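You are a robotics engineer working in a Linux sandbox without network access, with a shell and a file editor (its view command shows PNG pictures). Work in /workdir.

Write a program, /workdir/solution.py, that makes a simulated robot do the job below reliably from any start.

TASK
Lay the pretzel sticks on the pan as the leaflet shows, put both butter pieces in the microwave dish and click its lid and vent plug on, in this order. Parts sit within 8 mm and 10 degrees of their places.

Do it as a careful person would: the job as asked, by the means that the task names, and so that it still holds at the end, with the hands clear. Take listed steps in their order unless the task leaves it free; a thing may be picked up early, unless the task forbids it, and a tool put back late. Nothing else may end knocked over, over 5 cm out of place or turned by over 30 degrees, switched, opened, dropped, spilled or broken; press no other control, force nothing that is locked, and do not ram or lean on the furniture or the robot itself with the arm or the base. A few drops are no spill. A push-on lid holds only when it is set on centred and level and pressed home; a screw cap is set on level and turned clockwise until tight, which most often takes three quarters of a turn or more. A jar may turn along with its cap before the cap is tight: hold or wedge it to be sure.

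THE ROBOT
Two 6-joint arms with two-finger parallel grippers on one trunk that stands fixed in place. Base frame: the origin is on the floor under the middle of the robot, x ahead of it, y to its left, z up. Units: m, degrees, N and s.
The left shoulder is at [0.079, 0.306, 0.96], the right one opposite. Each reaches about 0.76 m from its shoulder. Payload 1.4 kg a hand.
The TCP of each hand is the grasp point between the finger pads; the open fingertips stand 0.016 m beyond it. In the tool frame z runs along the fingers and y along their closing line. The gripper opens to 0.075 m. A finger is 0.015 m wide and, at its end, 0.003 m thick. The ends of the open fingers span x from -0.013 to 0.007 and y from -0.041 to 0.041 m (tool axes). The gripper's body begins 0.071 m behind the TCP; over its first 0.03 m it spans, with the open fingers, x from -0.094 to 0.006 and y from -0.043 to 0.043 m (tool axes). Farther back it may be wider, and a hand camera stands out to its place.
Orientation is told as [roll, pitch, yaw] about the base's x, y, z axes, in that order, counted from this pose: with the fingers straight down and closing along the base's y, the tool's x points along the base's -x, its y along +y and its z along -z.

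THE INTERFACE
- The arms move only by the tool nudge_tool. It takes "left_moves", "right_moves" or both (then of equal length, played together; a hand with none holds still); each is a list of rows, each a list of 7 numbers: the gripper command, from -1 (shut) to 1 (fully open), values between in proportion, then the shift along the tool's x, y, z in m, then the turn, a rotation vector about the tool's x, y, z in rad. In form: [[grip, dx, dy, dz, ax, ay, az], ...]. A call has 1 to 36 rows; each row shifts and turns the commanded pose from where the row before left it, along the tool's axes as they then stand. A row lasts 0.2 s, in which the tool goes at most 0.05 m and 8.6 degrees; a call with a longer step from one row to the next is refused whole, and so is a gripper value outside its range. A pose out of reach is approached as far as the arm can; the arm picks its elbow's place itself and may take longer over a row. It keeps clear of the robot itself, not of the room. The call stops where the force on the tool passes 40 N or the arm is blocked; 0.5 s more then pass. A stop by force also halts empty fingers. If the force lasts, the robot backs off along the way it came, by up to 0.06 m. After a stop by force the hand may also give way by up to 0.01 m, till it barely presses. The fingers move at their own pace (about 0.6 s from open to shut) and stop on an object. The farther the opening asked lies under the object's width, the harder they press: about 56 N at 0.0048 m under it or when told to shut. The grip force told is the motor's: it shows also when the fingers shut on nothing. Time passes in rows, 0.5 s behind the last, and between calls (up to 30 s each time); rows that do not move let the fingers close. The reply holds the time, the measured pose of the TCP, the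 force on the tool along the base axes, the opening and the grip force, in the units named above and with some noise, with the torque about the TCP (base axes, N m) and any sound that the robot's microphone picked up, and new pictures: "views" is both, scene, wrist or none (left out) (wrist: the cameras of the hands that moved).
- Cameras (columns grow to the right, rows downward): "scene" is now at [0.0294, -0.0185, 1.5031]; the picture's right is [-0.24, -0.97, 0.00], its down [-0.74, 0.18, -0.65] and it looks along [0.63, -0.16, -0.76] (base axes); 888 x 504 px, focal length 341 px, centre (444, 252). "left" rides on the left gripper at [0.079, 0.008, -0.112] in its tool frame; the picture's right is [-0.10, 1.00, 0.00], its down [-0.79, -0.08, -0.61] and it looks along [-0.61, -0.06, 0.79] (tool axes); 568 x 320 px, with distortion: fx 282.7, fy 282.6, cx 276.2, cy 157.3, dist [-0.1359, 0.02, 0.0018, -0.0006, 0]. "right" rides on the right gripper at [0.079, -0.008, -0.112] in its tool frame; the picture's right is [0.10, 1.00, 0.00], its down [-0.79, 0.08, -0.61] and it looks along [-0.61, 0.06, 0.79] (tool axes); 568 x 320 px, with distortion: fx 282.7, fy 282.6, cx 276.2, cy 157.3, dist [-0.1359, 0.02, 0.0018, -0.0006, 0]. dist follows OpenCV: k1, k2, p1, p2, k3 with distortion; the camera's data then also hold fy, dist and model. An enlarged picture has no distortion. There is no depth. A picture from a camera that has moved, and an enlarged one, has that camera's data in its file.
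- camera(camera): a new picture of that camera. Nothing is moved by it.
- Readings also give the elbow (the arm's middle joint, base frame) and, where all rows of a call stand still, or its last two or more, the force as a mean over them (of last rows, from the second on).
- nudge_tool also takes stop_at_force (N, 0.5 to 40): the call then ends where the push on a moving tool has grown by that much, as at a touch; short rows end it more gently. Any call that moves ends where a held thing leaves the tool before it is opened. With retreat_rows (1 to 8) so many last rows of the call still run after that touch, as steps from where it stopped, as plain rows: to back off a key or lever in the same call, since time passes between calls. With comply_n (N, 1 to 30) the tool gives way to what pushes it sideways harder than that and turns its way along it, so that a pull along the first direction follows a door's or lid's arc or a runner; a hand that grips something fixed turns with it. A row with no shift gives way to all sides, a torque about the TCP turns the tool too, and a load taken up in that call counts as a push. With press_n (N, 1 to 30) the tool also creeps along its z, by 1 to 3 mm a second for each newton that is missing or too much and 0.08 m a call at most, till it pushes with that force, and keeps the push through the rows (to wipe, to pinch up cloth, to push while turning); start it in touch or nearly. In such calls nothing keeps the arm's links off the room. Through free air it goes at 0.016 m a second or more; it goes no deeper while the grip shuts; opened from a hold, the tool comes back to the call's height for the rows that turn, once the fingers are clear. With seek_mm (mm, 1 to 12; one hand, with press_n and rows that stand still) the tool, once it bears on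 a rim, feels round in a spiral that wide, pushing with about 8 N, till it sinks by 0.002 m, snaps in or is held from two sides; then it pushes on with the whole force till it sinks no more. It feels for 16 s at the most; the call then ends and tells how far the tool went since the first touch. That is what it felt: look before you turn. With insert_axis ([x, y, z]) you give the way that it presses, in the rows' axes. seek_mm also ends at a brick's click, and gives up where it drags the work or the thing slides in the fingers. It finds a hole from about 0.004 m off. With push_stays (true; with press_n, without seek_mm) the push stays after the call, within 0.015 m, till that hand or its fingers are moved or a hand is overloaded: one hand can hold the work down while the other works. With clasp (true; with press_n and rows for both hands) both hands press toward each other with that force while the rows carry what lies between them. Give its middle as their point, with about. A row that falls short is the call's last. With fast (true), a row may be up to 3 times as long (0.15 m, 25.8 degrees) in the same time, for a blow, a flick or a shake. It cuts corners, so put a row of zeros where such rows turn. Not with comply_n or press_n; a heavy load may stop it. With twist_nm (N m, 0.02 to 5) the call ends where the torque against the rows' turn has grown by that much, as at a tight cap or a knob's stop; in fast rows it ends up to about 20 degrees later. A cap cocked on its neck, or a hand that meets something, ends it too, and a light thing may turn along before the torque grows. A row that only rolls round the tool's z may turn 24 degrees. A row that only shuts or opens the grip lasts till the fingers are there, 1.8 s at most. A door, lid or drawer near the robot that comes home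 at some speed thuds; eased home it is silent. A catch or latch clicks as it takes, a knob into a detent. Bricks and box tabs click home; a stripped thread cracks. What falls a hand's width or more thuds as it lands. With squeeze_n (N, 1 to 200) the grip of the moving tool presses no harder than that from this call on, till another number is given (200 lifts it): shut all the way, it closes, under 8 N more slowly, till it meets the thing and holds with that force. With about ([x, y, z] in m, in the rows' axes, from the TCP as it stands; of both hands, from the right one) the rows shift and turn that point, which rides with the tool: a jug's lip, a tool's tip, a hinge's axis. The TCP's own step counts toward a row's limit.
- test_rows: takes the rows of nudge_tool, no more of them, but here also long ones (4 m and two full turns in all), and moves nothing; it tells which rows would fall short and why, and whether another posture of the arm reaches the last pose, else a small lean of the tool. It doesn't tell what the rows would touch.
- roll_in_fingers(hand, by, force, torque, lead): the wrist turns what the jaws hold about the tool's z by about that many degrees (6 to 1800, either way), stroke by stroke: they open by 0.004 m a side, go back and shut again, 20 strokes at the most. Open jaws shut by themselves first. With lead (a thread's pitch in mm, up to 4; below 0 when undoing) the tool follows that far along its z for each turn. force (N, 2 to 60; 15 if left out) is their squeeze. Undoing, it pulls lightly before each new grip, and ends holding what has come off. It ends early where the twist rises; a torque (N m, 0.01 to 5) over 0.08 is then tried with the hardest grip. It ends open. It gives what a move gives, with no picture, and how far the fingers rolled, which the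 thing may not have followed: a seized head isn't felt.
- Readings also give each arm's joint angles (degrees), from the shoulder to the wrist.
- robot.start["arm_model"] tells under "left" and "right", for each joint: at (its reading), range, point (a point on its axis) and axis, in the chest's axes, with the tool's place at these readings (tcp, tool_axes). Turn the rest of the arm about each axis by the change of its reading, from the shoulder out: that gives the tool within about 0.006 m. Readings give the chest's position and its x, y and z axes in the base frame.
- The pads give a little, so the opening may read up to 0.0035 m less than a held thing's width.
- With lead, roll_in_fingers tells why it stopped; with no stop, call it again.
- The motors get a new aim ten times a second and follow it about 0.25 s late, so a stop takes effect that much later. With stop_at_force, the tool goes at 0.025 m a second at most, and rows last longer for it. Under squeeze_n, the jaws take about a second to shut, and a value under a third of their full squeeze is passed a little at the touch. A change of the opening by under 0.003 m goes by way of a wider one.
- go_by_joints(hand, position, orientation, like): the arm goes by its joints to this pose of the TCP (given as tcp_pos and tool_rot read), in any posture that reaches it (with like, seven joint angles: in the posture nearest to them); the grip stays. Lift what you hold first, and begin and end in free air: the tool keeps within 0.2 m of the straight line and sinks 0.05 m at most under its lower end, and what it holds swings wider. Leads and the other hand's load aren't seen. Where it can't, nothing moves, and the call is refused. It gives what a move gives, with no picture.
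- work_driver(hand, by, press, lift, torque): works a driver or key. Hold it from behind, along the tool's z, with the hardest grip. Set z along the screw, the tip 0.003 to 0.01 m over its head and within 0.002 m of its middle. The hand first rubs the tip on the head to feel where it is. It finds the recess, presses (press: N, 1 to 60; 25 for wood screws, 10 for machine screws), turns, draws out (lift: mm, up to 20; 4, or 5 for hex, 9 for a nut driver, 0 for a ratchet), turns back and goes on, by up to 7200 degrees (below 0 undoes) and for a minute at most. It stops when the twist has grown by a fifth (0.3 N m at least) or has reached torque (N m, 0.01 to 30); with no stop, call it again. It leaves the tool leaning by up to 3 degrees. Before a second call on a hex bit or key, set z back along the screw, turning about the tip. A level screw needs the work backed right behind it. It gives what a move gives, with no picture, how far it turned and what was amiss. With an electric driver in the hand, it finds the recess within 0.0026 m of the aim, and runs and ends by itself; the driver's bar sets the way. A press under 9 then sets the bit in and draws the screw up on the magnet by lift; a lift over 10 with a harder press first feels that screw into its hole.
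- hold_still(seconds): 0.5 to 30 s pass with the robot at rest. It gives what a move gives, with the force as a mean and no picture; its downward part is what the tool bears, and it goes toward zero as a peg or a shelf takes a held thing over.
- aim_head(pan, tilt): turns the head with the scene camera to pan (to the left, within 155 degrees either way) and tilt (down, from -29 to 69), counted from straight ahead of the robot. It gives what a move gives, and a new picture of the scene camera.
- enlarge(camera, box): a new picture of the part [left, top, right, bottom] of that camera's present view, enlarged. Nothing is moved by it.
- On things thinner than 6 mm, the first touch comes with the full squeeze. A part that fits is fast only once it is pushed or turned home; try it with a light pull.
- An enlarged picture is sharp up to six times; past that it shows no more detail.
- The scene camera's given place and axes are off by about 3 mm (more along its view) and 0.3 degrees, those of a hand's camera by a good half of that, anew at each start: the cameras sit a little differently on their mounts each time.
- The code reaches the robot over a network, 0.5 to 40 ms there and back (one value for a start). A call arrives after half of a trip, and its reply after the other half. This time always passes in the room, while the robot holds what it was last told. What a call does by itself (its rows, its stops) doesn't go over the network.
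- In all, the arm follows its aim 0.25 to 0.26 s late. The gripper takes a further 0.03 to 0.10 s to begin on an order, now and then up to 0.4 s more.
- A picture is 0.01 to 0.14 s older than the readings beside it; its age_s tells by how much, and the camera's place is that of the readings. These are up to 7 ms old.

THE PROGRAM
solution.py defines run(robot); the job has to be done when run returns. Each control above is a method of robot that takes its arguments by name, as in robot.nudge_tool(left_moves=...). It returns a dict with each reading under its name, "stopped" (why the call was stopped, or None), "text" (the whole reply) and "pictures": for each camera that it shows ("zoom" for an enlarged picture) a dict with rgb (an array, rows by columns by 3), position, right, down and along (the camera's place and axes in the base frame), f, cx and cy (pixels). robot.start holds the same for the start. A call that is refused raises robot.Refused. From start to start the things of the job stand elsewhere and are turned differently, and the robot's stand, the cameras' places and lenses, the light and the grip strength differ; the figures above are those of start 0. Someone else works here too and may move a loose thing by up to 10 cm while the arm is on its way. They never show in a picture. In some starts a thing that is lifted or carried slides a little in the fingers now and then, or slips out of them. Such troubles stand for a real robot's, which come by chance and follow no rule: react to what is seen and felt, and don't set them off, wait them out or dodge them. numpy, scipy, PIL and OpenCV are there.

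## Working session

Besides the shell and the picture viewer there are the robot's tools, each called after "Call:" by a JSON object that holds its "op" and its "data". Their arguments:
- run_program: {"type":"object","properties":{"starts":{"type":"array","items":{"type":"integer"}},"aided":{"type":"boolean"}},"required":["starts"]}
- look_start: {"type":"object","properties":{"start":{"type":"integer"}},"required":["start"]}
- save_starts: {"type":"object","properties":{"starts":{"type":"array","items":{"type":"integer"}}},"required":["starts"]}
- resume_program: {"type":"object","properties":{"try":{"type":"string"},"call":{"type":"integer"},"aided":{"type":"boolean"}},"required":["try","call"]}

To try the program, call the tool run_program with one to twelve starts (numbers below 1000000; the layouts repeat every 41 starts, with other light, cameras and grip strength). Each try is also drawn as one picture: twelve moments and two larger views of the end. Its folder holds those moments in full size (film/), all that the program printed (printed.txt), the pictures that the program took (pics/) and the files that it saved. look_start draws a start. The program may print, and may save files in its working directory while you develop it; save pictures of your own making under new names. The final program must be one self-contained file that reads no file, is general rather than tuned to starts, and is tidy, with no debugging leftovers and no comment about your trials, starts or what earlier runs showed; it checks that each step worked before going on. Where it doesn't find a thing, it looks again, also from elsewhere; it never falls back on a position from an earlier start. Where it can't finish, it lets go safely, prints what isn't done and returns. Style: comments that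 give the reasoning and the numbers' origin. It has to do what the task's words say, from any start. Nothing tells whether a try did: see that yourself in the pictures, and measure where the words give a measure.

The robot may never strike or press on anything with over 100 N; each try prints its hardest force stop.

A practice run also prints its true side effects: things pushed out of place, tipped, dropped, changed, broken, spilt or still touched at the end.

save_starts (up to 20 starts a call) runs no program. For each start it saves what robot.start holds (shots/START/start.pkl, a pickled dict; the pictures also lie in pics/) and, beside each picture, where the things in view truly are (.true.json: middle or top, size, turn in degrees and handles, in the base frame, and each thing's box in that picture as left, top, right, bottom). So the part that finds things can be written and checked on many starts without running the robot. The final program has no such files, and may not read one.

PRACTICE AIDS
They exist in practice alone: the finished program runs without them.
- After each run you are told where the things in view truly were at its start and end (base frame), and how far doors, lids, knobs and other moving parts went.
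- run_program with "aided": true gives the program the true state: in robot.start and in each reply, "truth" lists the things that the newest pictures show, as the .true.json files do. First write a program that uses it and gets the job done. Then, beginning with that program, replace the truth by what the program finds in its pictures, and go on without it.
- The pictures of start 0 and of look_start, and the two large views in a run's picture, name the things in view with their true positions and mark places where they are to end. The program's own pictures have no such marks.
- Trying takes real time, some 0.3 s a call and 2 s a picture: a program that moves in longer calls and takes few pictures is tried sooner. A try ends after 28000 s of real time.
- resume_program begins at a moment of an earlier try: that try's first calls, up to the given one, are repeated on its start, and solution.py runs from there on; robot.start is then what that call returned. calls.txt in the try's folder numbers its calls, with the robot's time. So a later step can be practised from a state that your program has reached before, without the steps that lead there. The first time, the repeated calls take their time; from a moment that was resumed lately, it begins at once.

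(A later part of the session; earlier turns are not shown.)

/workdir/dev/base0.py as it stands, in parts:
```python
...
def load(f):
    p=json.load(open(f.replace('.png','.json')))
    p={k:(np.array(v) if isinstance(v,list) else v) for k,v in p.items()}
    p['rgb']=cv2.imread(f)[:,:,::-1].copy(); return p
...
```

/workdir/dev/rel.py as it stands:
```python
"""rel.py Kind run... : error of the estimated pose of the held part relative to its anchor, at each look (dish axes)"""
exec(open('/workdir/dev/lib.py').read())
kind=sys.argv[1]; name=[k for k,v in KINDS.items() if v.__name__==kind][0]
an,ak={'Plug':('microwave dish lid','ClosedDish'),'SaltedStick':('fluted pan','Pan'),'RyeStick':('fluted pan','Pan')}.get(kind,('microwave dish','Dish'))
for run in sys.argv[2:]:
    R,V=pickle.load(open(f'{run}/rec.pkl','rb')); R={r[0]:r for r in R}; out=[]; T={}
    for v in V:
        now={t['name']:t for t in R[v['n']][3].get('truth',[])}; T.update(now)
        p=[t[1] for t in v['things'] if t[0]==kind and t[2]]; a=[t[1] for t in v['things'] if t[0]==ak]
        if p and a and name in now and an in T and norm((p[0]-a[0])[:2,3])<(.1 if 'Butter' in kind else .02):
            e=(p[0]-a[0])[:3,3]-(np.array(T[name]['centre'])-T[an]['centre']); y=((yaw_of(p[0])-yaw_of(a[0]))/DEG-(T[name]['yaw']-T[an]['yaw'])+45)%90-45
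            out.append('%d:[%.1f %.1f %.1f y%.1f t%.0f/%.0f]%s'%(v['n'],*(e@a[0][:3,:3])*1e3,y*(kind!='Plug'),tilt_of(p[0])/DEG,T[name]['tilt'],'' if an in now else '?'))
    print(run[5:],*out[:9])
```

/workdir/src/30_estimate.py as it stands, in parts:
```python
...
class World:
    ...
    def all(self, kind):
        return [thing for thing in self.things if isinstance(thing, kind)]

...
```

```bash
cd /workdir; cat src/60_plan.py
```

```text
# ---------------------------------------------------------------------------------------------
# Planning: which arm, which grip, which way
# ---------------------------------------------------------------------------------------------

class Berth(collections.namedtuple("Berth", "cost turn grasp lift opening")):
    """How the hand meets a part's place: turned by one of the part's symmetries and a lean, at
    `grasp` in the part's frame, raised by `lift`, with the fingers opened to `opening`."""

    def at(self, place):
        return raised(place @ self.turn @ self.grasp, self.lift)


# A part's way to `spot`, a pose on the thing `anchor` (None: in the base frame).
Plan = collections.namedtuple("Plan", "cost part arm grasp anchor spot")
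# A push with both fingertips, which start at `grasp` in the part's frame and go by `shift`.
Shove = collections.namedtuple("Shove", "cost part arm grasp opening shift")
HOVER = 0.026   # the deepest grip, 18 mm on the butter, and a margin
RISKY = 18      # above this cost, as for a far reach with a grip off the middle, other ways are weighed


# The robot's platform and the posts under its arms, as far as test_rows keeps a hand from them.
BODY = [Box.between((-0.2, -0.5, 0), (0.174, 0.5, 0.86))] + [
    Box.between((0, y - 0.065, 0), (0.135, y + 0.065, 1.03)) for y in (-0.3, 0.3)]


def finger_outline(levels):
    """(z, x of the slanted edge, thickness) of a finger at these z."""
    return np.c_[levels, *(np.interp(levels, FINGER[::-1, 0], FINGER[::-1, k]) for k in (1, 2))]


@functools.lru_cache(maxsize=None)
def hand_balls(gap_mm, side):
    """Balls (x, y, z, radius) that cover the gripper and its camera, in the tool frame."""
    half = gap_mm * MM / 2
    levels = np.array([16, 13, 10, 6, 2, -3, -8, -13, -18, -24, -30, -38, -46, -54]) * MM
    balls = [(x, s * (half + y), z, 0) for z, slant, thickness in finger_outline(levels) for s in (-1, 1)
             for y in ((thickness, 0) if z > 0 else (thickness,)) for x in np.linspace(slant, FINGER_BACK + MM, 4)]
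    body = Box.between((-0.088, -0.045, -0.068), (0.003, 0.045, -0.13))
    balls += [(*point, 0.01) for point in body.grid(0.031)]
    return np.array(balls + [(x, 0.008 * side, -0.115, 0.017) for x in (0.03, 0.055, 0.079)])


def part_balls(part):
    """Balls that cover a part, in its own frame."""
    return np.array([(*point, solid.radius) for solid in part.solids for point in solid.grid(0.012)])


def moved_balls(pose, balls):
    return np.c_[apply(pose, balls[:, :3]), balls[:, 3]]


def pad_reach(pitch, depth):
    """For a pitched hand: how far the TCP is over the lowest corner, and how far ahead of it the
    points of a pad are that lie within `depth` of that corner's height."""
    pad = [(x, 0, z) for z, slant, _ in finger_outline(np.arange(16, -20, -1) * MM) for x in np.arange(FINGER_BACK, slant, -MM)]
    ahead, _, heights = apply(tool_pose((0, 0, 0), pitch), pad).T
    return -heights.min(), ahead[heights < heights.min() + depth]


def pitch_cost(pitch):
    return ((pitch - 15 * DEG) / (20 * DEG)) ** 2       # at 15 degrees the hand's weight takes up the wrist's play


@functools.lru_cache(maxsize=None)
def grasps(kind):
    """The ways to grip a kind of part, best first: (cost, tool pose in its frame)."""
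    (low, high), options = kind.grip_zone, []
    for pitch, offset, aspect in itertools.product(kind.pitches, kind.offsets, kind.aspects):
        rise, ahead = pad_reach(pitch, high - low)
        grasp = frame(rotation=turn(aspect)) @ tool_pose((offset - ahead.mean(), 0, low + rise), pitch)
        # Gripped off its middle, a part may swing.  Held askew, the lid hides the dish's ends from the camera.
        swing = np.interp(abs(offset), (0, 0.005, 0.015, 0.03, 0.045), (0, 3, 4, 7, 12))
        options.append((pitch_cost(pitch) + swing + 5 * abs(math.cos(aspect[2])) * (kind is Lid), grasp))
    return sorted(options, key=lambda option: option[0])


def backed(pose, distance):
    """The pose from which the fingers come down along their own plane."""
    way = unit(UP - pose[2, 1] * pose[:3, 1])
    return frame(pose[:3, 3] + distance * way, pose[:3, :3])


def cheapest(options):
    return min((option for option in options if option), key=lambda option: option[0], default=None)


class Planner:
    """Plans for one part among all other things as they now lie.  Costs are rough measures of risk.

    With `steady`, the hand is already down among the things and must not swing round any more.
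    """

    def __init__(self, world, part=None, steady=False):
        self.world, self.part, self.steady, self.known = world, part, steady, {}
        boxes = world.fixed + [box for thing in world.things if thing is not part for box in thing.boxes()]
        self.poses, self.halves, self.radii = (np.float32([getattr(box, field) for box in boxes])
                                               for field in ("pose", "half", "radius"))

    def gaps(self, balls):
        """The least distance of each obstacle from these balls."""
        balls = np.float32(balls)
        beyond = np.abs((balls[:, :3] - self.poses[:, None, :3, 3]) @ self.poses[:, :3, :3]) - self.halves[:, None]
        x, y, z = np.moveaxis(beyond, -1, 0)
        distance = np.sqrt(np.maximum(x, 0) ** 2 + np.maximum(y, 0) ** 2 + np.maximum(z, 0) ** 2)
        return (distance + np.minimum(np.maximum(np.maximum(x, y), z), 0) - balls[:, 3]).min(1) - self.radii

    def hand_gaps(self, arm, pose, gap, load=None):
        """The same for an arm at this pose, and for what it holds; None if it can't get there."""
        joints = arm.solve(pose)
        if joints is None:
            return None
        balls = hand_balls(round(gap / MM), arm.side)
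        (_, _, elbow, upper, lower, _), axes, reading = arm.chain(joints, arm.seat)
        if reading[0, 3] < 0.35 and any(np.any(box.distance(apply(reading, balls[:, :3])) < balls[:, 3]) for box in BODY):
            return None
        if load:
            balls = np.vstack([balls, moved_balls(load.pose, part_balls(load))])
        # The fifth joint's motor stands out in front of the wrist; it is what would meet the shelf.
        wrist = np.c_[[lower + 0.07 * arm.side * axes[4], lower, upper, 0.7 * upper + 0.3 * elbow], (0.041, 0.05, 0.05, 0.06)]
        return self.gaps(np.vstack([moved_balls(pose, balls), moved_balls(pose @ inv(reading), wrist)]))

    def clearance(self, arm, pose):
        """The least distance of the arm and its load from anything; minus infinity if it can't get there."""
        gaps = self.hand_gaps(arm, pose, max(arm.gap, arm.opening), arm.held)
        return -math.inf if gaps is None else float(gaps.min())

    def hover(self, arm, goal):
        """How far over a grip the hand pauses: so that the fingertips clear every part's top, if the shelf allows."""
        gaps = self.hand_gaps(arm, backed(goal, HOVER), FULL_GAP)
        return HOVER if gaps is None or gaps[SHELF] > 0.008 else HOVER / 2

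    def strain(self, arm, pose):
        """The cost of working at this pose: near the end of the arm's reach, or where it went wrong before."""
        spare = arm.spare_reach(pose)
        spare = spare and min(spare, arm.spare_reach(raised(pose, 0.04)))
        if spare < 0.0008:
            return math.inf
        return 4 * math.exp(-spare / 0.008) + sum(4 * math.exp(-norm(twist_to(pose, mishap) / spread(15, 12)) ** 2)
                                                  for mishap in self.world.mishaps)

    def turns(self, arm, place, grasp):
        """The symmetries and leans in which the arm reaches the part at that place: (cost, turn)."""
        options, leans = [], self.part.leans
        lean_cost = {lean: 0.8 * (number - len(leans) // 2) ** 2 for number, lean in enumerate(leans)}
        for spin, lean in itertools.product(np.arange(0, 2 * math.pi - 0.01, self.part.period), leans):
            turned = frame(rotation=turn((0, 0, spin)) @ turn((lean, 0, 0)))
            pose = place @ turned @ grasp
            swing = norm(twist_to(pose, arm.pose)[3:]) if self.steady else 0
            if pose[2, 2] < -0.4 and swing < 25 * DEG:
                options.append((lean_cost[lean] + swing / (5 * DEG) + self.strain(arm, pose), turned))
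        return sorted(options, key=lambda option: option[0])

    def berth(self, arm, place, grasp, taking):
        """The best way to take the part from that place or to let go of it there, or None."""
        key = (arm, place.tobytes(), grasp.tobytes(), taking)
            # A wide opening forgives a wrong estimate; a lift makes the grip shallower or the fall deeper.
            rooms = ((0.018, 0), (0.012, 0.5), (0.007, 1.8)) if taking else ((0.005, 0),)
            lifts = np.arange(0, 0.78 * np.ptp(self.part.grip_zone) if taking else 0.011, 0.0015)
            self.known[key], limit = None, math.inf
            for (cost, turned), lift, (room, price) in itertools.product(self.turns(arm, place, grasp), lifts, rooms):
                cost += price + ((lift / 0.0022) ** 2 if taking else lift / 0.001)
                if cost >= limit:
                    continue
                berth = Berth(cost, turned, grasp, lift, self.part.width + room)
                pose = berth.at(place)
                gaps = self.hand_gaps(arm, pose, berth.opening)
                if gaps is not None and gaps.min() > 0:
                    cost += (5 if taking else 1) * np.exp(-gaps / 0.002).sum()
                    above = self.hand_gaps(arm, backed(pose, self.hover(arm, pose)), berth.opening) if cost < limit else None
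                    cost += math.inf if above is None else 10 * math.exp(-above.min() / 0.004)
                    if cost < limit:
                        self.known[key], limit = berth._replace(cost=cost), cost

    def landing(self, place):
        """The best berth for the held part, which the ground may pivot between the pads."""
        part, best = self.part, None
        for angle in sorted(part.swings, key=abs) if part.lightly_held else [0]:
            grasp = inv(part.swung(angle))
            cost = pitch_cost(tool_angles(grasp)[0]) + 0.4 * math.sqrt(abs(angle) / DEG)
            berth = (not best or cost < best.cost) and self.berth(part.holder, place, grasp, False)
            best = cheapest([best, berth and berth._replace(cost=berth.cost + cost)])
        return best

    def direct(self, arms, start, anchor, spot, limit=math.inf):
        """The best plan that takes the part from `start` to the spot in one grip, or None."""
        goal, best = spot if anchor is None else anchor.place @ spot, None
        for (cost, grasp), arm in itertools.product(grasps(type(self.part)), arms):
            for place, taking in ((start, True), (goal, False)):
                berth = self.berth(arm, place, grasp, taking) if cost < limit else None
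                cost += berth.cost if berth else math.inf
            if cost < limit:
                best, limit = Plan(cost, self.part, arm, grasp, anchor, spot), cost
        return best

    def ease(self, arms, place, taking, limit=math.inf):
        """The least cost of taking the part from that place or leaving it there, or `limit` if that is less."""
        for (cost, grasp), arm in itertools.product(grasps(type(self.part)), arms):
            berth = cost < limit and self.berth(arm, place, grasp, taking)
            limit = min(limit, cost + berth.cost) if berth else limit
        return limit

    def free_spots(self, near):
        """Poses on the table or the dough board with room round the part, those nearest `near` first."""
        kind, balls, spots = type(self.part), part_balls(self.part), []
        boards = [box for board in self.world.all(DoughBoard) for box in board.boxes()]
        table = self.world.fixed[TOP]
        for x, y, yaw in itertools.product(np.arange(0.035, 0.3, 0.015), np.arange(-0.95, -0.05, 0.025), np.arange(4) * 45 * DEG):
            spot = flat(*(self.world.corner + (x, y)), TABLE, yaw)
            ends = apply(spot, [(-kind.face[0], 0, 0), (kind.face[0], 0, 0)])
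            ground = ground_under(ends, boards)
            if np.ptp(ground) == 0 and np.all(table.distance(ends + (-0.01, 0.01, 0)) < MM):
                spot = raised(spot, ground[0] - TABLE + kind.foot)
                around = self.gaps(moved_balls(spot, balls))[self.poses[:, 2, 3] + self.halves[:, 2] + self.radii > ground[0] + MM]
                if around.min() > 0.012:
                    spots.append((near(spot[:3, 3]) - min(around.min(), 0.03), spot))
        spots = [spot for _, spot in sorted(spots, key=lambda entry: entry[0])]
        if kind is Plug and tilt_of(self.part.place) > 45 * DEG:    # on the table, the hand can't pitch enough to stand it up
            return [raised(spot, -0.004) @ frame(rotation=turn((0, tilt * DEG, 0))) for spot in spots for tilt in (-100, 100)]
        return spots

    def relay(self, arms, anchor, spot):
        """The first leg of a way in two grips, by a free spot where the other arm or grip takes over."""
        givers = [arm for arm in arms if self.ease([arm], self.part.place, True) < math.inf]
        takers = [arm for arm in arms if self.ease([arm], anchor.place @ spot, False) < math.inf]
        if not givers or not takers:
            return None

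        def stretch(point):
            return max(0.42, *(min(norm(point[:2] - arm.seat[:2, 3]) for arm in some) for some in (givers, takers))
                       ) + 0.05 * norm(point - self.part.centre)

        best, tried = None, []
        for stop in self.free_spots(stretch):
            if any(norm(twist_to(stop, other)) < 0.04 for other in tried):
                continue
            tried.append(stop)
            limit = best.cost if best else math.inf
            first = self.direct(givers, self.part.place, None, stop, limit)
            second = first and self.direct(takers, stop, anchor, spot, limit - first.cost)
            if second:
                best = first._replace(cost=first.cost + second.cost)
            if len(tried) >= (10 if best else 40):
                break
        return best

    def aside(self, arms, away_from):
        """A plan that only puts the part on a free spot, near by but not near that point; or None."""
        part = self.part
        for stop in self.free_spots(lambda point: norm(point - part.centre) - 2 * min(norm(point - away_from), 0.25)):
            if not part.holder:
                plan = self.direct(arms, part.place, None, stop, RISKY)
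            else:
                berth = self.landing(stop)
                plan = berth and berth.cost < RISKY and Plan(berth.cost, part, part.holder, berth.grasp, None, stop)
            if plan:
                return plan
        return None

    def pushes(self, arms, heading, distance):
        """The ways to push the part by that distance along its x (heading 0, 2) or y (1, 3)."""
        part, (ahead, across) = self.part, np.roll(self.part.face[:2], heading)
        level = flat(*part.centre, yaw_of(part.place) + heading * math.pi / 2)
        shift, opening = distance * level[:3, 0], 0.7 * across
        for arm, pitch, way in itertools.product(arms, np.arange(-20, 41, 10) * DEG, (1, -1)):
            for lift in np.arange(0.004, 2 * part.foot - 0.005, 0.003):
                rise, reach = pad_reach(pitch, 2 * part.foot - lift)
                start = level @ tool_pose((-ahead - 0.005 - (way * reach).max(), 0, rise + lift - part.foot), pitch, math.pi * (way < 0))
                poses = [frame(share * shift) @ start for share in np.linspace(0, 1, 2 + int(distance / 0.02))]
                cost = pitch_cost(pitch) + (lift / 0.007) ** 2 + self.strain(arm, start) + self.strain(arm, poses[-1])
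                if cost == math.inf:
                    break
                gaps = [self.hand_gaps(arm, pose, opening) for pose in poses]
                if all(gap is not None for gap in gaps) and np.min(gaps) > 0.0005:
                    cost += 5 * np.exp(-np.min(gaps, 0) / 0.002).sum()
                    yield Shove(cost, part, arm, inv(part.place) @ start, opening, shift * (1 + 0.005 / distance))

    def shove(self, arms):
        """A push that makes a hemmed-in part so much easier to take that it is worth while, or None."""
        part, table = self.part, self.world.fixed[TOP]
        supports = supports_among([thing for thing in self.world.things if thing is not part], self.world)
        balls = part_balls(part)
        touching = np.minimum(self.gaps(moved_balls(part.place, balls)), 0)
        best, limit = None, self.ease(arms, part.place, True)
        for heading in range(4):
            for distance in np.arange(0.015, 0.13, 0.015):
                x, y, _ = apply(flat(*part.centre, yaw_of(part.place) + heading * math.pi / 2), (distance, 0, 0))
                result = frame((x, y, part.centre[2]), part.place[:3, :3])
                if table.distance((x - 0.03, y + 0.04, TABLE)) > MM or np.any(self.gaps(moved_balls(result, balls)) < touching - 0.003):
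                    break
                if not isinstance(part, Plug):
                    result = resting(type(part), x, y, yaw_of(result), supports)
                cost = 3 + 20 * distance
                worth = min(limit - cost - 1, 0.7 * RISKY)
                ease = self.ease(arms, result, True, worth)
                push, cost = ease < worth and cheapest(self.pushes(arms, heading, distance)), cost + ease
                if push and cost + push.cost < limit:
                    limit = cost + push.cost
                    best = push._replace(cost=limit)
        return best

    def viewpoint(self, arm, goal, least=0.0):
        """A pose clear of everything, over the goal and drawn back so that the camera sees all of the part."""
        back, least = unit(goal[:3, 0] * (1, 1, 0)), max(0.045, least)
        inward = unit((arm.seat[:3, 3] - goal[:3, 3]) * (1, 1, 0))
        distances = (0, 0.015) if isinstance(arm.held, (Stick, Butter, Plug)) else (0.04, 0.02, 0)
        shifts = [distance * back for distance in distances] + [0.04 * inward]
        low = self.hover(arm, goal)
        heights = least + np.array([0, 0.015, 0.03, low - 0.045])       # the last is for under the shelf
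        poses, hover = [frame(height * UP + shift) @ goal for height in heights for shift in shifts], raised(goal, low)
        pose = max(poses, key=lambda pose: min(self.clearance(arm, pose), self.clearance(arm, between(pose, hover, 0.5)) + 0.006, 0.014))
        if self.clearance(arm, pose) < 0:
            raise Setback(f"the {arm.name} arm can't get over its goal")
        return pose

    def way(self, arm, goal):
        """A way to the goal, no higher than the obstacles ask: the corner poses up, across and down.

        Up and down, it may draw in towards the shoulder, for reach or to get out from under the shelf.
        Across, it goes straight, or bends to keep within a range of distances from the shoulder.
        """
        def within(pose, near, far):
            offset = (pose[:3, 3] - arm.seat[:3, 3]) * (1, 1, 0)
            return frame(unit(offset) * np.clip(norm(offset), near, far) - offset) @ pose

        def climb(pose):
            rise, distance = max(0, TABLE + height - pose[2, 3]), norm(pose[:2, 3] - arm.seat[:2, 3])
            distance -= duck * (rise > 0)
            return [pose, within(pose, 0, distance), within(raised(pose, rise), 0, distance - slant * rise)]

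        best, limit = None, math.inf
        # A part is carried so high that it would clear the sticks on the board even if it swung.
        floor = 0.04 + arm.held.foot + arm.held.hang if arm.held else 0
        for height, (near, far), (duck, slant) in itertools.product(np.unique(np.maximum((0, 0.075, 0.1, 0.14, 0.2), floor)),
                                                                    ((0, 1), (0.28, 1), (0.28, 0.52), (0.28, 0.42)),
                                                                    ((0, 0), (0, 0.7), (0.035, 0.7), (0.06, 0.7))):
            up, down = climb(arm.pose), climb(goal)[::-1]
            across = [within(between(up[-1], down[0], share), near, far) for share in (0.2, 0.5, 0.8)]
            corners = up + across + down
            cost = 3 * slant + 30 * duck + 10 * sum(norm(b[:3, 3] - a[:3, 3]) for a, b in zip(corners, corners[1:]))
            for pose in arm.route(corners, 0.02):
                if cost < limit:
                    cost += 5 * math.exp(-max(self.clearance(arm, pose), -0.015) / 0.006)
            if cost < limit:
                best, limit = (up, up[-1:] + across + down[:1], down), cost
        return best
```

```bash
cd /workdir; cat > dev/exp2.py <<'E'
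import sys,glob,collections,numpy as np
E=[]
for f in sorted(glob.glob(f'runs/{sys.argv[1]}*/log.txt')):
    s=int(f.split('start')[1].split('/')[0])
    for l in open(f):
        if l.startswith('EXP'): E.append((s,)+eval(l[4:]))
by=collections.defaultdict(lambda:collections.Counter())
ex=collections.defaultdict(list)
for s,q,o,name,out in E:
    c=by[q,o]; c['sticks']+=1
    for n,(st,_,seq) in enumerate(out):
        w0=seq[0][0]+seq[0][1]/1.35; w1=seq[1][0]+seq[1][1]/1.35
        c['grips']+=1
        nxt=[x[2][0][0]+x[2][0][1]/1.35 for x in out[n+1:n+3]]
        if w0<24.2 and all(x<24.5 for x in nxt): c['atgrip']+=1; ex[q,o].append((s,name,n,'G',seq)); break
        if w1<24.2 and all(x<24.5 for x in nxt): c['atpivot']+=1; ex[q,o].append((s,name,n,'P',seq)); break
        c['f']+=seq[0][1]; c['gap']+=seq[0][0]; c['ok']+=1; c['weak']+=seq[0][1]<1.55
for k in sorted(by):
    c=by[k]; print(k,dict(sticks=c['sticks'],grips=c['grips'],atgrip=c['atgrip'],atpivot=c['atpivot'],weak=c['weak']),'f %.2f gap %.1f'%(c['f']/c['ok'],c['gap']/c['ok']))
    for e in ex[k][:6]: print('   ',e)
E
python dev/exp2.py 030; ls -la /tmp/t4*
```

```text
(2, 21) {'sticks': 18, 'grips': 251, 'atgrip': 6, 'atpivot': 3, 'weak': 28} f 3.19 gap 23.2
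    (11, 'ry', 8, 'G', [(20.7, 0.1, 0), (20.7, 0.1, 0)])
    (13, 'sa', 8, 'G', [(21.1, 0.2, 1), (21.1, 0.0, 0)])
    (16, 'sa', 17, 'G', [(24.0, 0.0, 1), (21.6, 5.7, 0)])
    (2, 'sa', 7, 'P', [(21.9, 5.4, 0), (21.3, 1.7, 1)])
    (20, 'sa', 7, 'P', [(23.8, 2.5, 0), (21.5, 2.9, 1)])
    (20, 'ry', 3, 'P', [(21.2, 7.0, 0), (21.5, 2.0, 1)])
(2, 22) {'sticks': 22, 'grips': 348, 'atgrip': 3, 'atpivot': 2, 'weak': 72} f 2.66 gap 23.7
    (10, 'sa', 7, 'G', [(21.6, 0.1, 1), (21.6, 0.4, 0)])
    (10, 'ry', 11, 'G', [(21.6, 0.0, 1), (21.6, 0.1, 0)])
    (13, 'ry', 13, 'P', [(22.4, 4.6, 0), (21.8, 0.0, 1)])
    (19, 'sa', 1, 'P', [(22.3, 4.3, 0), (22.3, 0.1, 1)])
    (9, 'ry', 5, 'G', [(21.6, 0.1, 1), (21.6, 0.7, 0)])
(3, 22) {'sticks': 22, 'grips': 190, 'atgrip': 17, 'atpivot': 2, 'weak': 53} f 2.37 gap 23.7
    (0, 'sa', 7, 'G', [(21.8, 0.1, 1), (21.8, 0.0, 0)])
    (0, 'ry', 8, 'G', [(22.4, 0.0, 1), (22.4, 0.0, 0)])
    (10, 'sa', 5, 'G', [(22.0, 0.0, 1), (22.0, 0.1, 0)])
    (10, 'ry', 3, 'G', [(21.6, 0.1, 1), (21.6, 0.1, 0)])
    (11, 'sa', 11, 'G', [(22.3, 0.0, 1), (22.3, 0.0, 0)])
    (11, 'ry', 7, 'G', [(21.9, 0.1, 1), (21.9, 0.2, 0)])
(4.5, 22.5) {'sticks': 20, 'grips': 89, 'atgrip': 15, 'atpivot': 3, 'weak': 17} f 2.88 gap 23.4
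    (0, 'sa', 1, 'G', [(22.4, 0.1, 1), (22.4, 0.0, 0)])
    (0, 'ry', 3, 'G', [(22.1, 0.1, 1), (22.1, 0.1, 0)])
    (11, 'sa', 1, 'G', [(22.6, 0.0, 1), (22.6, 0.1, 0)])
    (11, 'ry', 3, 'G', [(22.3, 0.2, 0), (22.3, 0.1, 1)])
    (13, 'sa', 0, 'G', [(22.1, 0.1, 0), (22.1, 0.1, 0)])
    (13, 'ry', 0, 'G', [(23.0, 0.0, 1), (23.0, 0.0, 0)])
-rw-r--r-- 1 agent agent       0 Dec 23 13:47 /tmp/t4_0.log
-rw-r--r-- 1 agent agent 3465446 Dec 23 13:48 /tmp/t4_0.pkl
-rw-r--r-- 1 agent agent       0 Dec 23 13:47 /tmp/t4_1.log
-rw-r--r-- 1 agent agent 3687771 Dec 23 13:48 /tmp/t4_1.pkl
```

```bash
cd /workdir; for d in runs/029_start*; do echo $d $(grep -h END $d/log.txt); grep -h SETBACK $d/log.txt | sort | uniq -c | sort -rn | head -8 | cut -c1-110; done
```

```text
runs/029_start101 END calls 598 t=2714 cpu 301
     44 SETBACK the left arm fell short
      5 SETBACK the dish is not where it was expected
      3 SETBACK the lid doesn't go home
      1 SETBACK the left arm can't reach that far
runs/029_start104 END calls 437 t=1753 cpu 226
      1 SETBACK the left arm stopped in row 4 (left hand): the held thing left the tool; the commanded pose is
runs/029_start107 END calls 560 t=2652 cpu 566
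      4 SETBACK no way is found to put a vent plug in its place
      4 SETBACK from near, the grip planned for the vent plug looks poor
      1 SETBACK the vent plug is not where it was expected
      1 SETBACK the vent plug doesn't go home
      1 SETBACK the right arm stopped in row 2 (right hand): the held thing left the tool; the commanded pose 
      1 SETBACK the half butter stick is not where it was expected
      1 SETBACK the fingers didn't get down beside the vent plug
      1 SETBACK the fingers didn't get down beside the salted stick
runs/029_start112 END calls 1411 t=7488 cpu 577
     17 SETBACK the lid doesn't go home
      6 SETBACK the dish is not where it was expected
      4 SETBACK no dish is to be seen
      2 SETBACK the lid is not where it was expected
runs/029_start83 END calls 621 t=2123 cpu 220
      3 SETBACK the vent plug doesn't go home
      1 SETBACK the rye stick is not where it was expected
runs/029_start84 END calls 384 t=1603 cpu 198
      1 SETBACK the salted stick is not where it was expected
      1 SETBACK the left arm stopped in row 4 (left hand): the held thing left the tool; the commanded pose is
runs/029_start87 END calls 342 t=1692 cpu 274
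runs/029_start89 END calls 356 t=1429 cpu 170
runs/029_start90 END calls 488 t=2236 cpu 352
      5 SETBACK the right arm can't get over its goal
      1 SETBACK the vent plug doesn't go home
      1 SETBACK the salted stick has left the fingers
      1 SETBACK the right arm stopped in row 19 (right hand): the held thing left the tool; the commanded pose
      1 SETBACK from near, the grip planned for the salted stick looks poor
runs/029_start92 END calls 346 t=1535 cpu 207
      1 SETBACK the dish is not where it was expected
runs/029_start96 END calls 362 t=1672 cpu 259
runs/029_start97 END calls 670 t=3417 cpu 408
     10 SETBACK the dish is not where it was expected
      4 SETBACK no dish is to be seen
      3 SETBACK the lid doesn't go home
      1 SETBACK the rye stick is not where it was expected
      1 SETBACK the right arm stopped in row 9 (right hand): the held thing left the tool; the commanded pose 
      1 SETBACK the left arm fell short
```

```bash
cd /workdir; cat dev/lg.sh; cat dev/t4.py; grep -n "TAKE\|SETBACK\|LEAVE" runs/029_start83/log.txt | tail -22 | cut -c1-200
```

```text
#!/bin/bash
# lg.sh run from to [width] : log lines between call numbers
python3 - "$@" <<'P'
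import sys,re
run,a,b=sys.argv[1],int(sys.argv[2]),int(sys.argv[3]); w=int(sys.argv[4]) if len(sys.argv)>4 else 190; n=0
for l in open(f'/workdir/runs/{run}/log.txt'):
    m=re.match(r'\s*(?:[lr]|look|grip|TAKE|LEAVE|SHOVE|SURVEY|!!) (\d+)',l)
    if m: n=int(m.group(1))
    if a<=n<=b and not re.search(r"None \[.stops so far: \d+.\]",l):
        l=re.sub(r' +',' ',l.strip()).replace('[ ','[').replace(' ]',']'); l=re.sub(r'(?<![\d])0\.(?=\d)','.',l); print(l[:w])
P
"""presence measures for sticks: true places vs places beside them"""
exec(open('/workdir/dev/lib.py').read())
import __main__
_m=match_edges; L={}
def match_edges(*a): r=_m(*a); L['w']=r; return r
rng=np.random.default_rng(0); out=[]
for d in sorted(glob.glob('runs/027_*')+glob.glob('runs/029_*'))[int(sys.argv[1])::2]:
    run=d[5:]; R,V=pickle.load(open(d+'/rec.pkl','rb'))
    shots=[r[0] for r in R if r[1] in ('camera','enlarge','aim_head')]
    files=[f for f in sorted(glob.glob(f'{d}/pics/*.png'),key=lambda f:int(os.path.basename(f).split('_')[0])) if '/000_' not in f]
    for v in V:
        if any(h for _,_,h in v['things']) or v['gap']<.04 or not 30<v['n']<330: continue
        T=[globals()[k](p) for k,p,h in v['things']]; tool=v['tool']
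        c=[t for t in T if isinstance(t,Stick) and abs(apply(inv(tool),t.centre)[1])<.012 and norm(t.centre-tool[:3,3])<.1]
        if not c: continue
        t=c[0]; truth=[x for x in R[v['n']-1][3]['truth'] if 'pretzel' in x['name']]
        view=View(load(files[shots.index(v['n'])]),Cam(v)); w=World(); w.things=T
        for k in range(4):
            shift=np.zeros(2) if k==0 else (rng.uniform(-.02,.02),rng.choice((-1,1))*rng.uniform(.022,.04)) if k<3 else (rng.choice((-1,1))*rng.uniform(.025,.06),0)
            start=t.pose@flat(*shift,0)
            if k and any(norm((o.centre-start[:3,3]))<.024 for o in T if isinstance(o,Stick) and o is not t): continue
            f=Fit(view,t,start,np.diag(spread((3.3,3.3,2.5),(2,2,2.2))**2),w.screens(t))
            if f.seen<20: continue
            e=t.edges(apply(inv(f.pose),view.eye)); ok=np.ones(len(e),bool)
            for s in w.screens(t): ok&=~s.hides(apply(f.pose,e[:,:3]),view.eye)
            if ok.sum()!=len(L['w'][1]): continue
            off=min((apply(inv(f.pose),x['centre']) for x in truth),key=norm,default=np.ones(3))
            out.append(dict(run=run,n=v['n'],k=k,kind=type(t).__name__,off=off,out=unit(e[ok,6:9]),pts=e[ok,:3],w=L['w'][1],inv=L['w'][2],q=f.quality,sur=f.surprise))
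pickle.dump(out,open(f'/tmp/t4_{sys.argv[1]}.pkl','wb'))
174:TAKE 164 rye stick (0.519 0.291 0.751 y175 t0) left cost 8.4 grasp (-0.005 0.000 0.010 p25 y0 r0) to pan (0.000 0.000 0.015 y90 t0) t=729
183:LEAVE 172 rye stick pan (0.000 0.000 0.015 y90 t0) pivot 5
202:TAKE 189 rye stick (0.379 0.424 0.737 y84 t0) left cost 7.9 grasp (-0.005 0.000 0.010 p15 y0 r0) to pan (0.082 0.000 0.015 y90 t0) t=830
204:SETBACK the rye stick is not where it was expected
209:TAKE 196 rye stick (0.341 0.343 0.736 y84 t0) left cost 7.9 grasp (-0.005 0.000 0.010 p15 y0 r0) to pan (0.082 0.000 0.015 y90 t0) t=866
219:LEAVE 205 rye stick pan (0.082 0.000 0.015 y90 t0) pivot 1
236:TAKE 220 whole butter stick (0.396 -0.359 0.747 y91 t0) right cost 0.8 grasp (-0.005 0.000 0.015 p15 y0 r0) to dish (-0.036 0.000 0.020 y0 t0) t=972
247:LEAVE 230 whole butter stick dish (-0.036 0.000 0.020 y0 t0) pivot -0
268:TAKE 250 half butter stick (0.393 -0.235 0.747 y91 t0) right cost 1.0 grasp (-0.005 0.000 0.015 p20 y0 r0) to dish (0.066 0.000 0.020 y0 t0) t=1094
278:LEAVE 259 half butter stick dish (0.066 0.000 0.020 y0 t0) pivot 1
300:TAKE 279 lid (0.623 -0.328 0.735 y96 t1) right cost 1.3 grasp (-0.000 -0.006 0.018 p35 y90 r0) to dish (0.000 0.000 0.049 y0 t0) t=1189
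310:LEAVE 288 lid dish (0.000 0.000 0.049 y0 t0) pivot 0
328:TAKE 304 lid (0.486 -0.319 0.776 y-90 t1) right cost 0.0 grasp (-0.000 -0.004 0.019 p15 y90 r0) to dish (0.000 0.000 0.049 y0 t0) t=1287
338:LEAVE 313 lid dish (0.000 0.000 0.049 y0 t0) pivot -0
359:TAKE 331 vent plug (0.330 -0.414 0.742 y0 t0) right cost 0.2 grasp (-0.004 0.000 0.012 p15 y0 r0) to closed dish (0.000 0.000 0.023 y0 t0) t=1395
368:LEAVE 339 vent plug closed dish (0.000 0.000 0.023 y0 t0) pivot -0
465:SETBACK the vent plug doesn't go home
468:LEAVE 431 vent plug closed dish (0.000 0.000 0.023 y0 t0) pivot -0
564:SETBACK the vent plug doesn't go home
567:LEAVE 522 vent plug closed dish (0.000 0.000 0.023 y0 t0) pivot -0
654:SETBACK the vent plug doesn't go home
657:LEAVE 604 vent plug closed dish (0.000 0.000 0.023 y0 t0) pivot -1
```

```bash
cd /workdir; dev/lg.sh 029_start83 331 372 170; echo ...; dev/lg.sh 029_start83 604 625 170; python dev/rel.py Plug runs/029_start83 | cut -c1-1500
```

```text
SURVEY 331 12
TAKE 331 vent plug (.330 -.414 .742 y0 t0) right cost .2 grasp (-.004 .000 .012 p15 y0 r0) to closed dish (.000 .000 .023 y0 t0) t=1395
r 332 n10 (.307 -.376 .799 p15 y-60 r0) miss [2.1 -2.1 .9 -0. -.5 0.] F [-1. .1 1.3] gap 74.9
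look 333 d [-.4 .6 .1 0. -.2 -0.] | CD 78/.71/3.9, ~BB 70/.57/7.8, Plug 82/.90/2.7
r 334 n3 (.328 -.410 .780 p15 y-59 r0) miss [-.4 1.1 -1.7 -.1 .2 .3] F [-1.5 0. .6] gap 40.1
look 335 d [.2 .1 -0. 0. -.1 -0.] | CD 46/.79/2.1, xBB 52/.77/5.5, Plug 72/.93/3.9
r 336 n5 (.328 -.410 .754 p15 y-59 r0) miss [-.6 -.2 -1.6 .1 .4 -.2] F [-1. .9 1.] gap 40.1
grip 337 (.0, 2) {'squeeze_n': 30} gap 20.7 29.5
r 338 n3 (.327 -.411 .778 p15 y-59 r-0) miss [-.4 .3 .5 0. .1 -0.] F [-.6 .4 -1.2] gap 20.7
look 339 d [.6 .3 .2 0. -.1 .1] | CD 55/.60/2.1, xBB 61/.76/5.3, Plug 49/.67/3.0 | held [-3. .1 -8.6 -23.3 .3 -87.1]
LEAVE 339 vent plug closed dish (.000 .000 .023 y0 t0) pivot -0
r 340 n11 (.486 -.316 .852 p15 y-44 r-0) miss [-2.6 -1.9 -2.6 0. .2 .2] F [-3.4 -.2 .3] gap 20.7
look 341 d [2.5 .3 .5 .1 -.5 .1] | CD 100/.79/5.4, BB 22/.82/2.3, Plug 49/.74/1.8 | held [0. 0. 0. 0. .5 -0.]
berth c.6 lean 0 lift .0 swing -0
r 342 n4 (.484 -.316 .823 p15 y-45 r-1) miss [-.1 .1 .2 .3 -.3 -.1] F [.1 .1 1.1] gap 20.7
look 343 d [.4 -.3 -.9 -.1 -0. 0.] | CD 90/.75/2.2, BB 31/.81/.6, Plug 49/.73/2.3 | held [-0. .1 0. 0. .9 -0.]
berth c.6 lean 0 lift .0 swing -0
r 344 n1 (.484 -.316 .820 p16 y-44 r-1) miss [-1.2 0. -1.8 .1 0. .3] F [1.8 -.4 .9] gap 20.7
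r 345 n1 (.484 -.316 .820 p16 y-44 r-1) miss [1. -.7 .5 -.1 -.1 -.2] F [-3.9 -.5 .2] gap 20.7
r 346 n1 (.484 -.316 .820 p16 y-44 r-1) miss [.8 .2 .4 .2 -.1 -.1] F [1.1 .4 -.6] gap 20.7
r 347 n4 (.484 -.316 .807 p16 y-44 r-1) miss [.3 .1 2.6 -.1 .1 -0.] F [2.1 -1.4 2.] gap 20.7 {'push': 0}
r 348 n1 (.484 -.316 .807 p16 y-44 r-1) miss [.3 0. 2.5 -0. 0. 0.] F [4.8 -.1 4.4] gap 20.7 {'push': np.float64(1.2000000000000002)}
r 349 n1 (.484 -.316 .807 p16 y-44 r-1) miss [.1 -.1 2.2 -.1 .1 0.] F [.9 -.2 5.2] gap 20.7 {'push': np.float64(3.0)}
r 350 n1 (.484 -.316 .807 p16 y-44 r-1) miss [-.2 0. 2. -0. .1 0.] F [2.6 .8 8.7] gap 20.7 {'push': np.float64(5.1)}
r 351 n1 (.484 -.316 .807 p16 y-44 r-1) miss [-.3 -0. 2.1 -0. .1 0.] F [.2 0. 10.6] gap 20.7 {'push': np.float64(6.6000000000000005)}
r 352 n1 (.484 -.316 .807 p16 y-44 r-1) miss [-.6 .1 1.9 -0. -0. .1] F [1.3 -.9 13.3] gap 20.7 {'push': np.float64(8.399999999999999)}
r 353 n1 (.484 -.316 .807 p16 y-44 r-1) miss [-.6 0. 1.9 -0. .1 0.] F [-2.5 -1.3 12.8] gap 20.7 {'push': np.float64(9.899999999999999)}
r 354 n1 (.484 -.316 .807 p16 y-44 r-1) miss [-.8 0. 1.9 -0. .1 0.] F [1.9 .8 12.9] gap 20.7 {'push': np.float64(11.399999999999999)}
r 355 n1 (.484 -.316 .807 p16 y-44 r-1) miss [.4 -0. 2.3 -0. -0. 0.] F [-5.5 .5 2.2] gap 20.7 {'push': 0}
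r 356 n2 (.484 -.316 .825 p16 y-44 r-1) miss [-.2 .3 -.8 -0. .1 -.1] F [1. -.8 -1.7] gap 20.7
look 357 d [.6 -.2 -.3 -0. -.1 -0.] | CD 91/.76/1.3, BB 30/.82/.4, Plug 49/.71/2.4 | held [-0. .1 0. 0. 1.2 -0.]
berth c.9 lean 0 lift .0 swing 0
r 358 n1 (.485 -.316 .820 p16 y-44 r-1) miss [-.3 -.7 1.5 -.2 -.3 -.2] F [.1 -.3 2.1] gap 20.7
r 359 n4 (.485 -.316 .807 p16 y-44 r-1) miss [-.8 .1 2.4 -.1 .1 0.] F [-1.2 -1.5 2.5] gap 20.7 {'push': 0}
r 360 n1 (.485 -.316 .807 p16 y-44 r-1) miss [-1. .1 2.1 -.1 .1 -0.] F [1.1 -.2 4.8] gap 20.7 {'push': np.float64(1.2000000000000002)}
r 361 n1 (.485 -.316 .807 p16 y-44 r-1) miss [-1. .1 2.1 -0. .2 -0.] F [-1. .8 5.3] gap 20.7 {'push': np.float64(3.0)}
r 362 n1 (.485 -.316 .807 p16 y-44 r-1) miss [-1.4 -.1 1.8 -.1 .2 0.] F [1.6 -.2 7.8] gap 20.7 {'push': np.float64(5.1)}
r 363 n1 (.485 -.316 .807 p16 y-44 r-1) miss [-1.4 -.1 1.9 -.1 .2 0.] F [-3.1 .3 8.6] gap 20.7 {'push': np.float64(6.6000000000000005)}
r 364 n1 (.485 -.316 .807 p16 y-44 r-1) miss [-1.7 -.1 1.9 -.1 .3 0.] F [-2.6 -.7 10.6] gap 20.7 {'push': np.float64(8.399999999999999)}
r 365 n1 (.485 -.316 .807 p16 y-44 r-1) miss [-1.8 -.3 1.6 -.1 .4 0.] F [-.8 0. 13.1] gap 20.7 {'push': np.float64(9.899999999999999)}
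r 366 n1 (.485 -.316 .807 p16 y-44 r-1) miss [-2.1 0. 1.6 .1 .4 0.] F [-.2 -.7 15.3] gap 20.7 {'push': np.float64(11.399999999999999)}
r 367 n1 (.485 -.316 .807 p16 y-44 r-1) miss [-.7 -.1 2.2 0. .2 -.2] F [-5.2 -.4 1.7] gap 20.7 {'push': 0}
r 368 n2 (.485 -.316 .825 p16 y-44 r-1) miss [-2. -.7 -.9 0. .3 .1] F [.2 -.1 -1.6] gap 20.7
look 369 d [.3 -0. -.3 -0. -0. 0.] | CD 92/.77/.7, BB 30/.81/.4, Plug 49/.72/1.9 | held [-0. .1 .1 -0. 1.4 0.]
berth c.5 lean 0 lift .0 swing -0
r 370 n1 (.481 -.315 .820 p16 y-44 r-1) miss [.7 -1.1 1.5 -0. 0. 0.] F [4.5 .6 -.3] gap 20.7
r 371 n1 (.481 -.315 .820 p16 y-44 r-1) miss [-1.7 .1 -.9 0. .4 .1] F [.3 -.7 .1] gap 20.7
r 372 n1 (.481 -.315 .820 p16 y-44 r-1) miss [.5 -.1 .7 0. 0. -.2] F [-.5 1. -2.4] gap 20.7
...
SURVEY 604 12
LEAVE 604 vent plug closed dish (.000 .000 .023 y0 t0) pivot -1
r 605 n31 (.487 -.312 .853 p19 y-89 r-1) miss [0. 1.2 -.6 .2 .2 .4] F [-.9 .3 .8] gap 20.8
look 606 d [-1.1 1. -.4 .2 .3 .1] | CD 85/.71/2.3, xBB 36/.28/4.5, Plug 50/.69/2.2 | held [.1 .1 1.7 .1 3.7 -0.]
berth c.6 lean 0 lift .0 swing 0
r 607 n4 (.487 -.312 .824 p19 y-89 r-1) miss [1. -.2 1.8 -0. -.2 -.1] F [-.5 .2 1.] gap 20.8
look 608 d [-.4 .6 0. .1 .1 0.] | CD 80/.69/1.3, xBB 42/.26/6.4, Plug 50/.66/2.2 | held [.1 .1 1.9 .1 3.5 -0.]
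berth c.4 lean 0 lift .0 swing 0
r 609 n2 (.487 -.312 .822 p19 y-89 r-1) miss [-.5 -.1 -0. 0. .2 0.] F [.2 1.5 1.1] gap 20.8
r 610 n4 (.487 -.312 .809 p19 y-89 r-1) miss [.5 -.3 1.7 -0. .1 -.2] F [-.4 .5 1.9] gap 20.8 {'push': 0}
r 611 n1 (.487 -.312 .809 p19 y-89 r-1) miss [.1 -.2 1.4 -0. -0. -.1] F [-2.1 -.5 .5] gap 20.8 {'push': np.float64(1.2000000000000002)}
!! 612 None ['heard: snap']
r 612 n1 (.487 -.312 .809 p19 y-89 r-1) miss [.1 -.2 .9 -0. -.1 -.1] F [.9 -1. 5.1] gap 20.8 {'push': np.float64(3.0)}
r 613 n1 (.487 -.312 .809 p19 y-89 r-1) miss [.6 -.2 1. -0. -.1 -0.] F [-5. 0. 2.] gap 20.8 {'push': 0}
grip 614 (.027,) {} gap 26.8 .0
r 615 n5 (.490 -.313 .850 p19 y-89 r-1) miss [-.2 .1 1.2 -.1 -.2 0.] F [1.6 .5 -1.1] gap 26.8
look 616 d [-.6 .3 -.1 .1 .1 0.] | CD 66/.63/1.4, xBB 36/.28/4.9
left at [.6 -.2 0.]
r 618 n14 (.200 -.500 .980 p10 y-25 r0) miss [1.2 -.6 2.7 -1. -.8 -.3] F [.3 1.2 -1.8] gap 26.8
SURVEY 620 11 butter board (.396 -.313 .725 y90 t0) s.39
TRUTH sa[-123 1 7 y-1 t0] ry[0 -2 7 y-1 t0] sa[41 -0 7 y0 t0] ry[-82 -0 7 y0 t0] sa[121 1 7 y0 t0] ry[83 -2 7 y0 t0] sa[-41 1 7 y0 t0] wh[-36 -2 -3 y0 t0] ha[67 -3 -3 y0 
END calls 621 t=2123 cpu 220
029_start83 341:[-0.1 0.0 9.8 y-0.0 t1/0] 343:[0.3 1.2 8.1 y-0.0 t1/1] 357:[1.0 0.9 7.9 y-0.0 t1/1] 369:[0.8 1.3 7.7 y-0.0 t1/1] 383:[1.1 0.8 8.1 y-0.0 t1/1] 398:[0.7 0.8 7.0 y-0.0 t1/1] 413:[0.8 0.4 7.9 y-0.0 t1/2] 421:[1.3 0.3 7.3 y-0.0 t1/1] 433:[-0.3 0.1 8.7 y-0.0 t1/2]
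```

```bash
cd /workdir; cat > dev/plug.py <<'E'
"""true plug vs lid per call: plug.py run from to"""
import sys,pickle,numpy as np,math
np.set_printoptions(precision=1,suppress=True)
R,V=pickle.load(open(f'/workdir/runs/{sys.argv[1]}/rec.pkl','rb'))
ns=[int(x) for x in sys.argv[2].split(',')] if ',' in sys.argv[2] else range(int(sys.argv[2]),int(sys.argv[3])+1)
for n in ns:
    _,name,k,rep=R[n-1]; T={t['name']:t for t in rep.get('truth',[])}
    p=T.get('vent plug'); l=[t for nm,t in T.items() if 'lid' in nm]
    if not p: continue
    s=''
    if l:
        l=l[0]; s='rel %s lidz %.1f lidtilt %s'%((np.array(p['centre'])-l['centre'])*1e3,l['centre'][2]*1e3,l['tilt'])
    print(n,name[:6],'plug',np.array(p['centre'])*1e3,'t',p['tilt'],s,'tcp z-plug %.1f'%((rep['right_tcp_pos'][2]-p['centre'][2])*1e3),'F',rep['right_contact_force'][2],[x for x in rep['text'].split('\n') if 'heard' in x] or '')
E
python dev/plug.py 029_start83 336,337,338,343,347,349,352,354,359,363,366,604,608,610,611,612,613,614
```

```text
336 nudge_ plug [ 333. -409.  736.] t 0 rel [-155.  -93.  -42.] lidz 778.0 lidtilt 0 tcp z-plug 8.3 F 1.0 
337 nudge_ plug [ 332. -409.  737.] t 0 rel [-156.  -93.  -41.] lidz 778.0 lidtilt 0 tcp z-plug 6.8 F 1.4 
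338 nudge_ plug [ 332. -409.  763.] t 0 rel [-156.  -93.  -15.] lidz 778.0 lidtilt 0 tcp z-plug 7.6 F -1.2 Traceback (most recent call last):
  File "/workdir/dev/plug.py", line 13, in <module>
    print(n,name[:6],'plug',np.array(p['centre'])*1e3,'t',p['tilt'],s,'tcp z-plug %.1f'%((rep['right_tcp_pos'][2]-p['centre'][2])*1e3),'F',rep['right_contact_force'][2],[x for x in rep['text'].split('\n') if 'heard' in x] or '')
                                                                                          ~~~^^^^^^^^^^^^^^^^^
KeyError: 'right_tcp_pos'
```

```bash
cd /workdir; sed -i "s/    if not p: continue/    if not p or 'right_tcp_pos' not in rep: continue/" dev/plug.py; python dev/plug.py 029_start83 342,347,349,352,354,359,363,366,376,380,390,395,605,607,610,611,612,613,614
```

```text
342 nudge_ plug [ 488. -316.  808.] t 1 rel [ 0.  0. 30.] lidz 778.0 lidtilt 0 tcp z-plug 8.1 F 1.1 
347 nudge_ plug [ 488. -315.  795.] t 1 rel [ 0.  1. 17.] lidz 778.0 lidtilt 0 tcp z-plug 8.5 F 2.0 
349 nudge_ plug [ 488. -315.  795.] t 1 rel [ 0.  1. 17.] lidz 778.0 lidtilt 0 tcp z-plug 8.1 F 5.2 
352 nudge_ plug [ 488. -315.  795.] t 1 rel [ 0.  1. 17.] lidz 778.0 lidtilt 0 tcp z-plug 7.8 F 13.3 
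354 nudge_ plug [ 488. -315.  795.] t 1 rel [ 0.  1. 17.] lidz 778.0 lidtilt 0 tcp z-plug 7.9 F 12.9 
359 nudge_ plug [ 488. -315.  795.] t 1 rel [ 0.  1. 17.] lidz 778.0 lidtilt 0 tcp z-plug 8.4 F 2.5 
363 nudge_ plug [ 488. -315.  795.] t 1 rel [ 0.  1. 17.] lidz 778.0 lidtilt 0 tcp z-plug 7.9 F 8.6 
366 nudge_ plug [ 488. -315.  795.] t 1 rel [ 0.  1. 17.] lidz 778.0 lidtilt 0 tcp z-plug 7.8 F 15.3 
376 nudge_ plug [ 488. -315.  795.] t 1 rel [ 0.  1. 17.] lidz 778.0 lidtilt 0 tcp z-plug 7.8 F 7.7 
380 nudge_ plug [ 488. -315.  795.] t 1 rel [ 0.  1. 17.] lidz 778.0 lidtilt 0 tcp z-plug 7.9 F 13.9 
390 nudge_ plug [ 488. -316.  795.] t 1 rel [ 0.  0. 17.] lidz 778.0 lidtilt 0 tcp z-plug 8.1 F 4.2 
395 nudge_ plug [ 488. -316.  795.] t 1 rel [ 0.  0. 17.] lidz 778.0 lidtilt 0 tcp z-plug 8.0 F 13.4 
605 nudge_ plug [ 489. -313.  836.] t 4 rel [-2.  3. 58.] lidz 778.0 lidtilt 0 tcp z-plug 12.8 F 0.8 
607 nudge_ plug [ 491. -315.  810.] t 4 rel [ 0.  1. 32.] lidz 778.0 lidtilt 0 tcp z-plug 12.4 F 1.0 
610 nudge_ plug [ 491. -315.  794.] t 4 rel [ 0.  1. 16.] lidz 778.0 lidtilt 0 tcp z-plug 12.4 F 1.9 
611 nudge_ plug [ 491. -315.  794.] t 4 rel [ 0.  1. 16.] lidz 778.0 lidtilt 0 tcp z-plug 12.1 F 0.5 
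612 nudge_ plug [ 491. -315.  793.] t 4 rel [ 0.  1. 15.] lidz 778.0 lidtilt 0 tcp z-plug 12.7 F 5.1 ['heard: snap']
613 nudge_ plug [ 491. -315.  793.] t 4 rel [ 0.  1. 15.] lidz 778.0 lidtilt 0 tcp z-plug 12.7 F 2.0 
614 nudge_ plug [ 491. -315.  793.] t 0 rel [ 0.  0. 15.] lidz 778.0 lidtilt 0 tcp z-plug 13.1 F 1.5 
```

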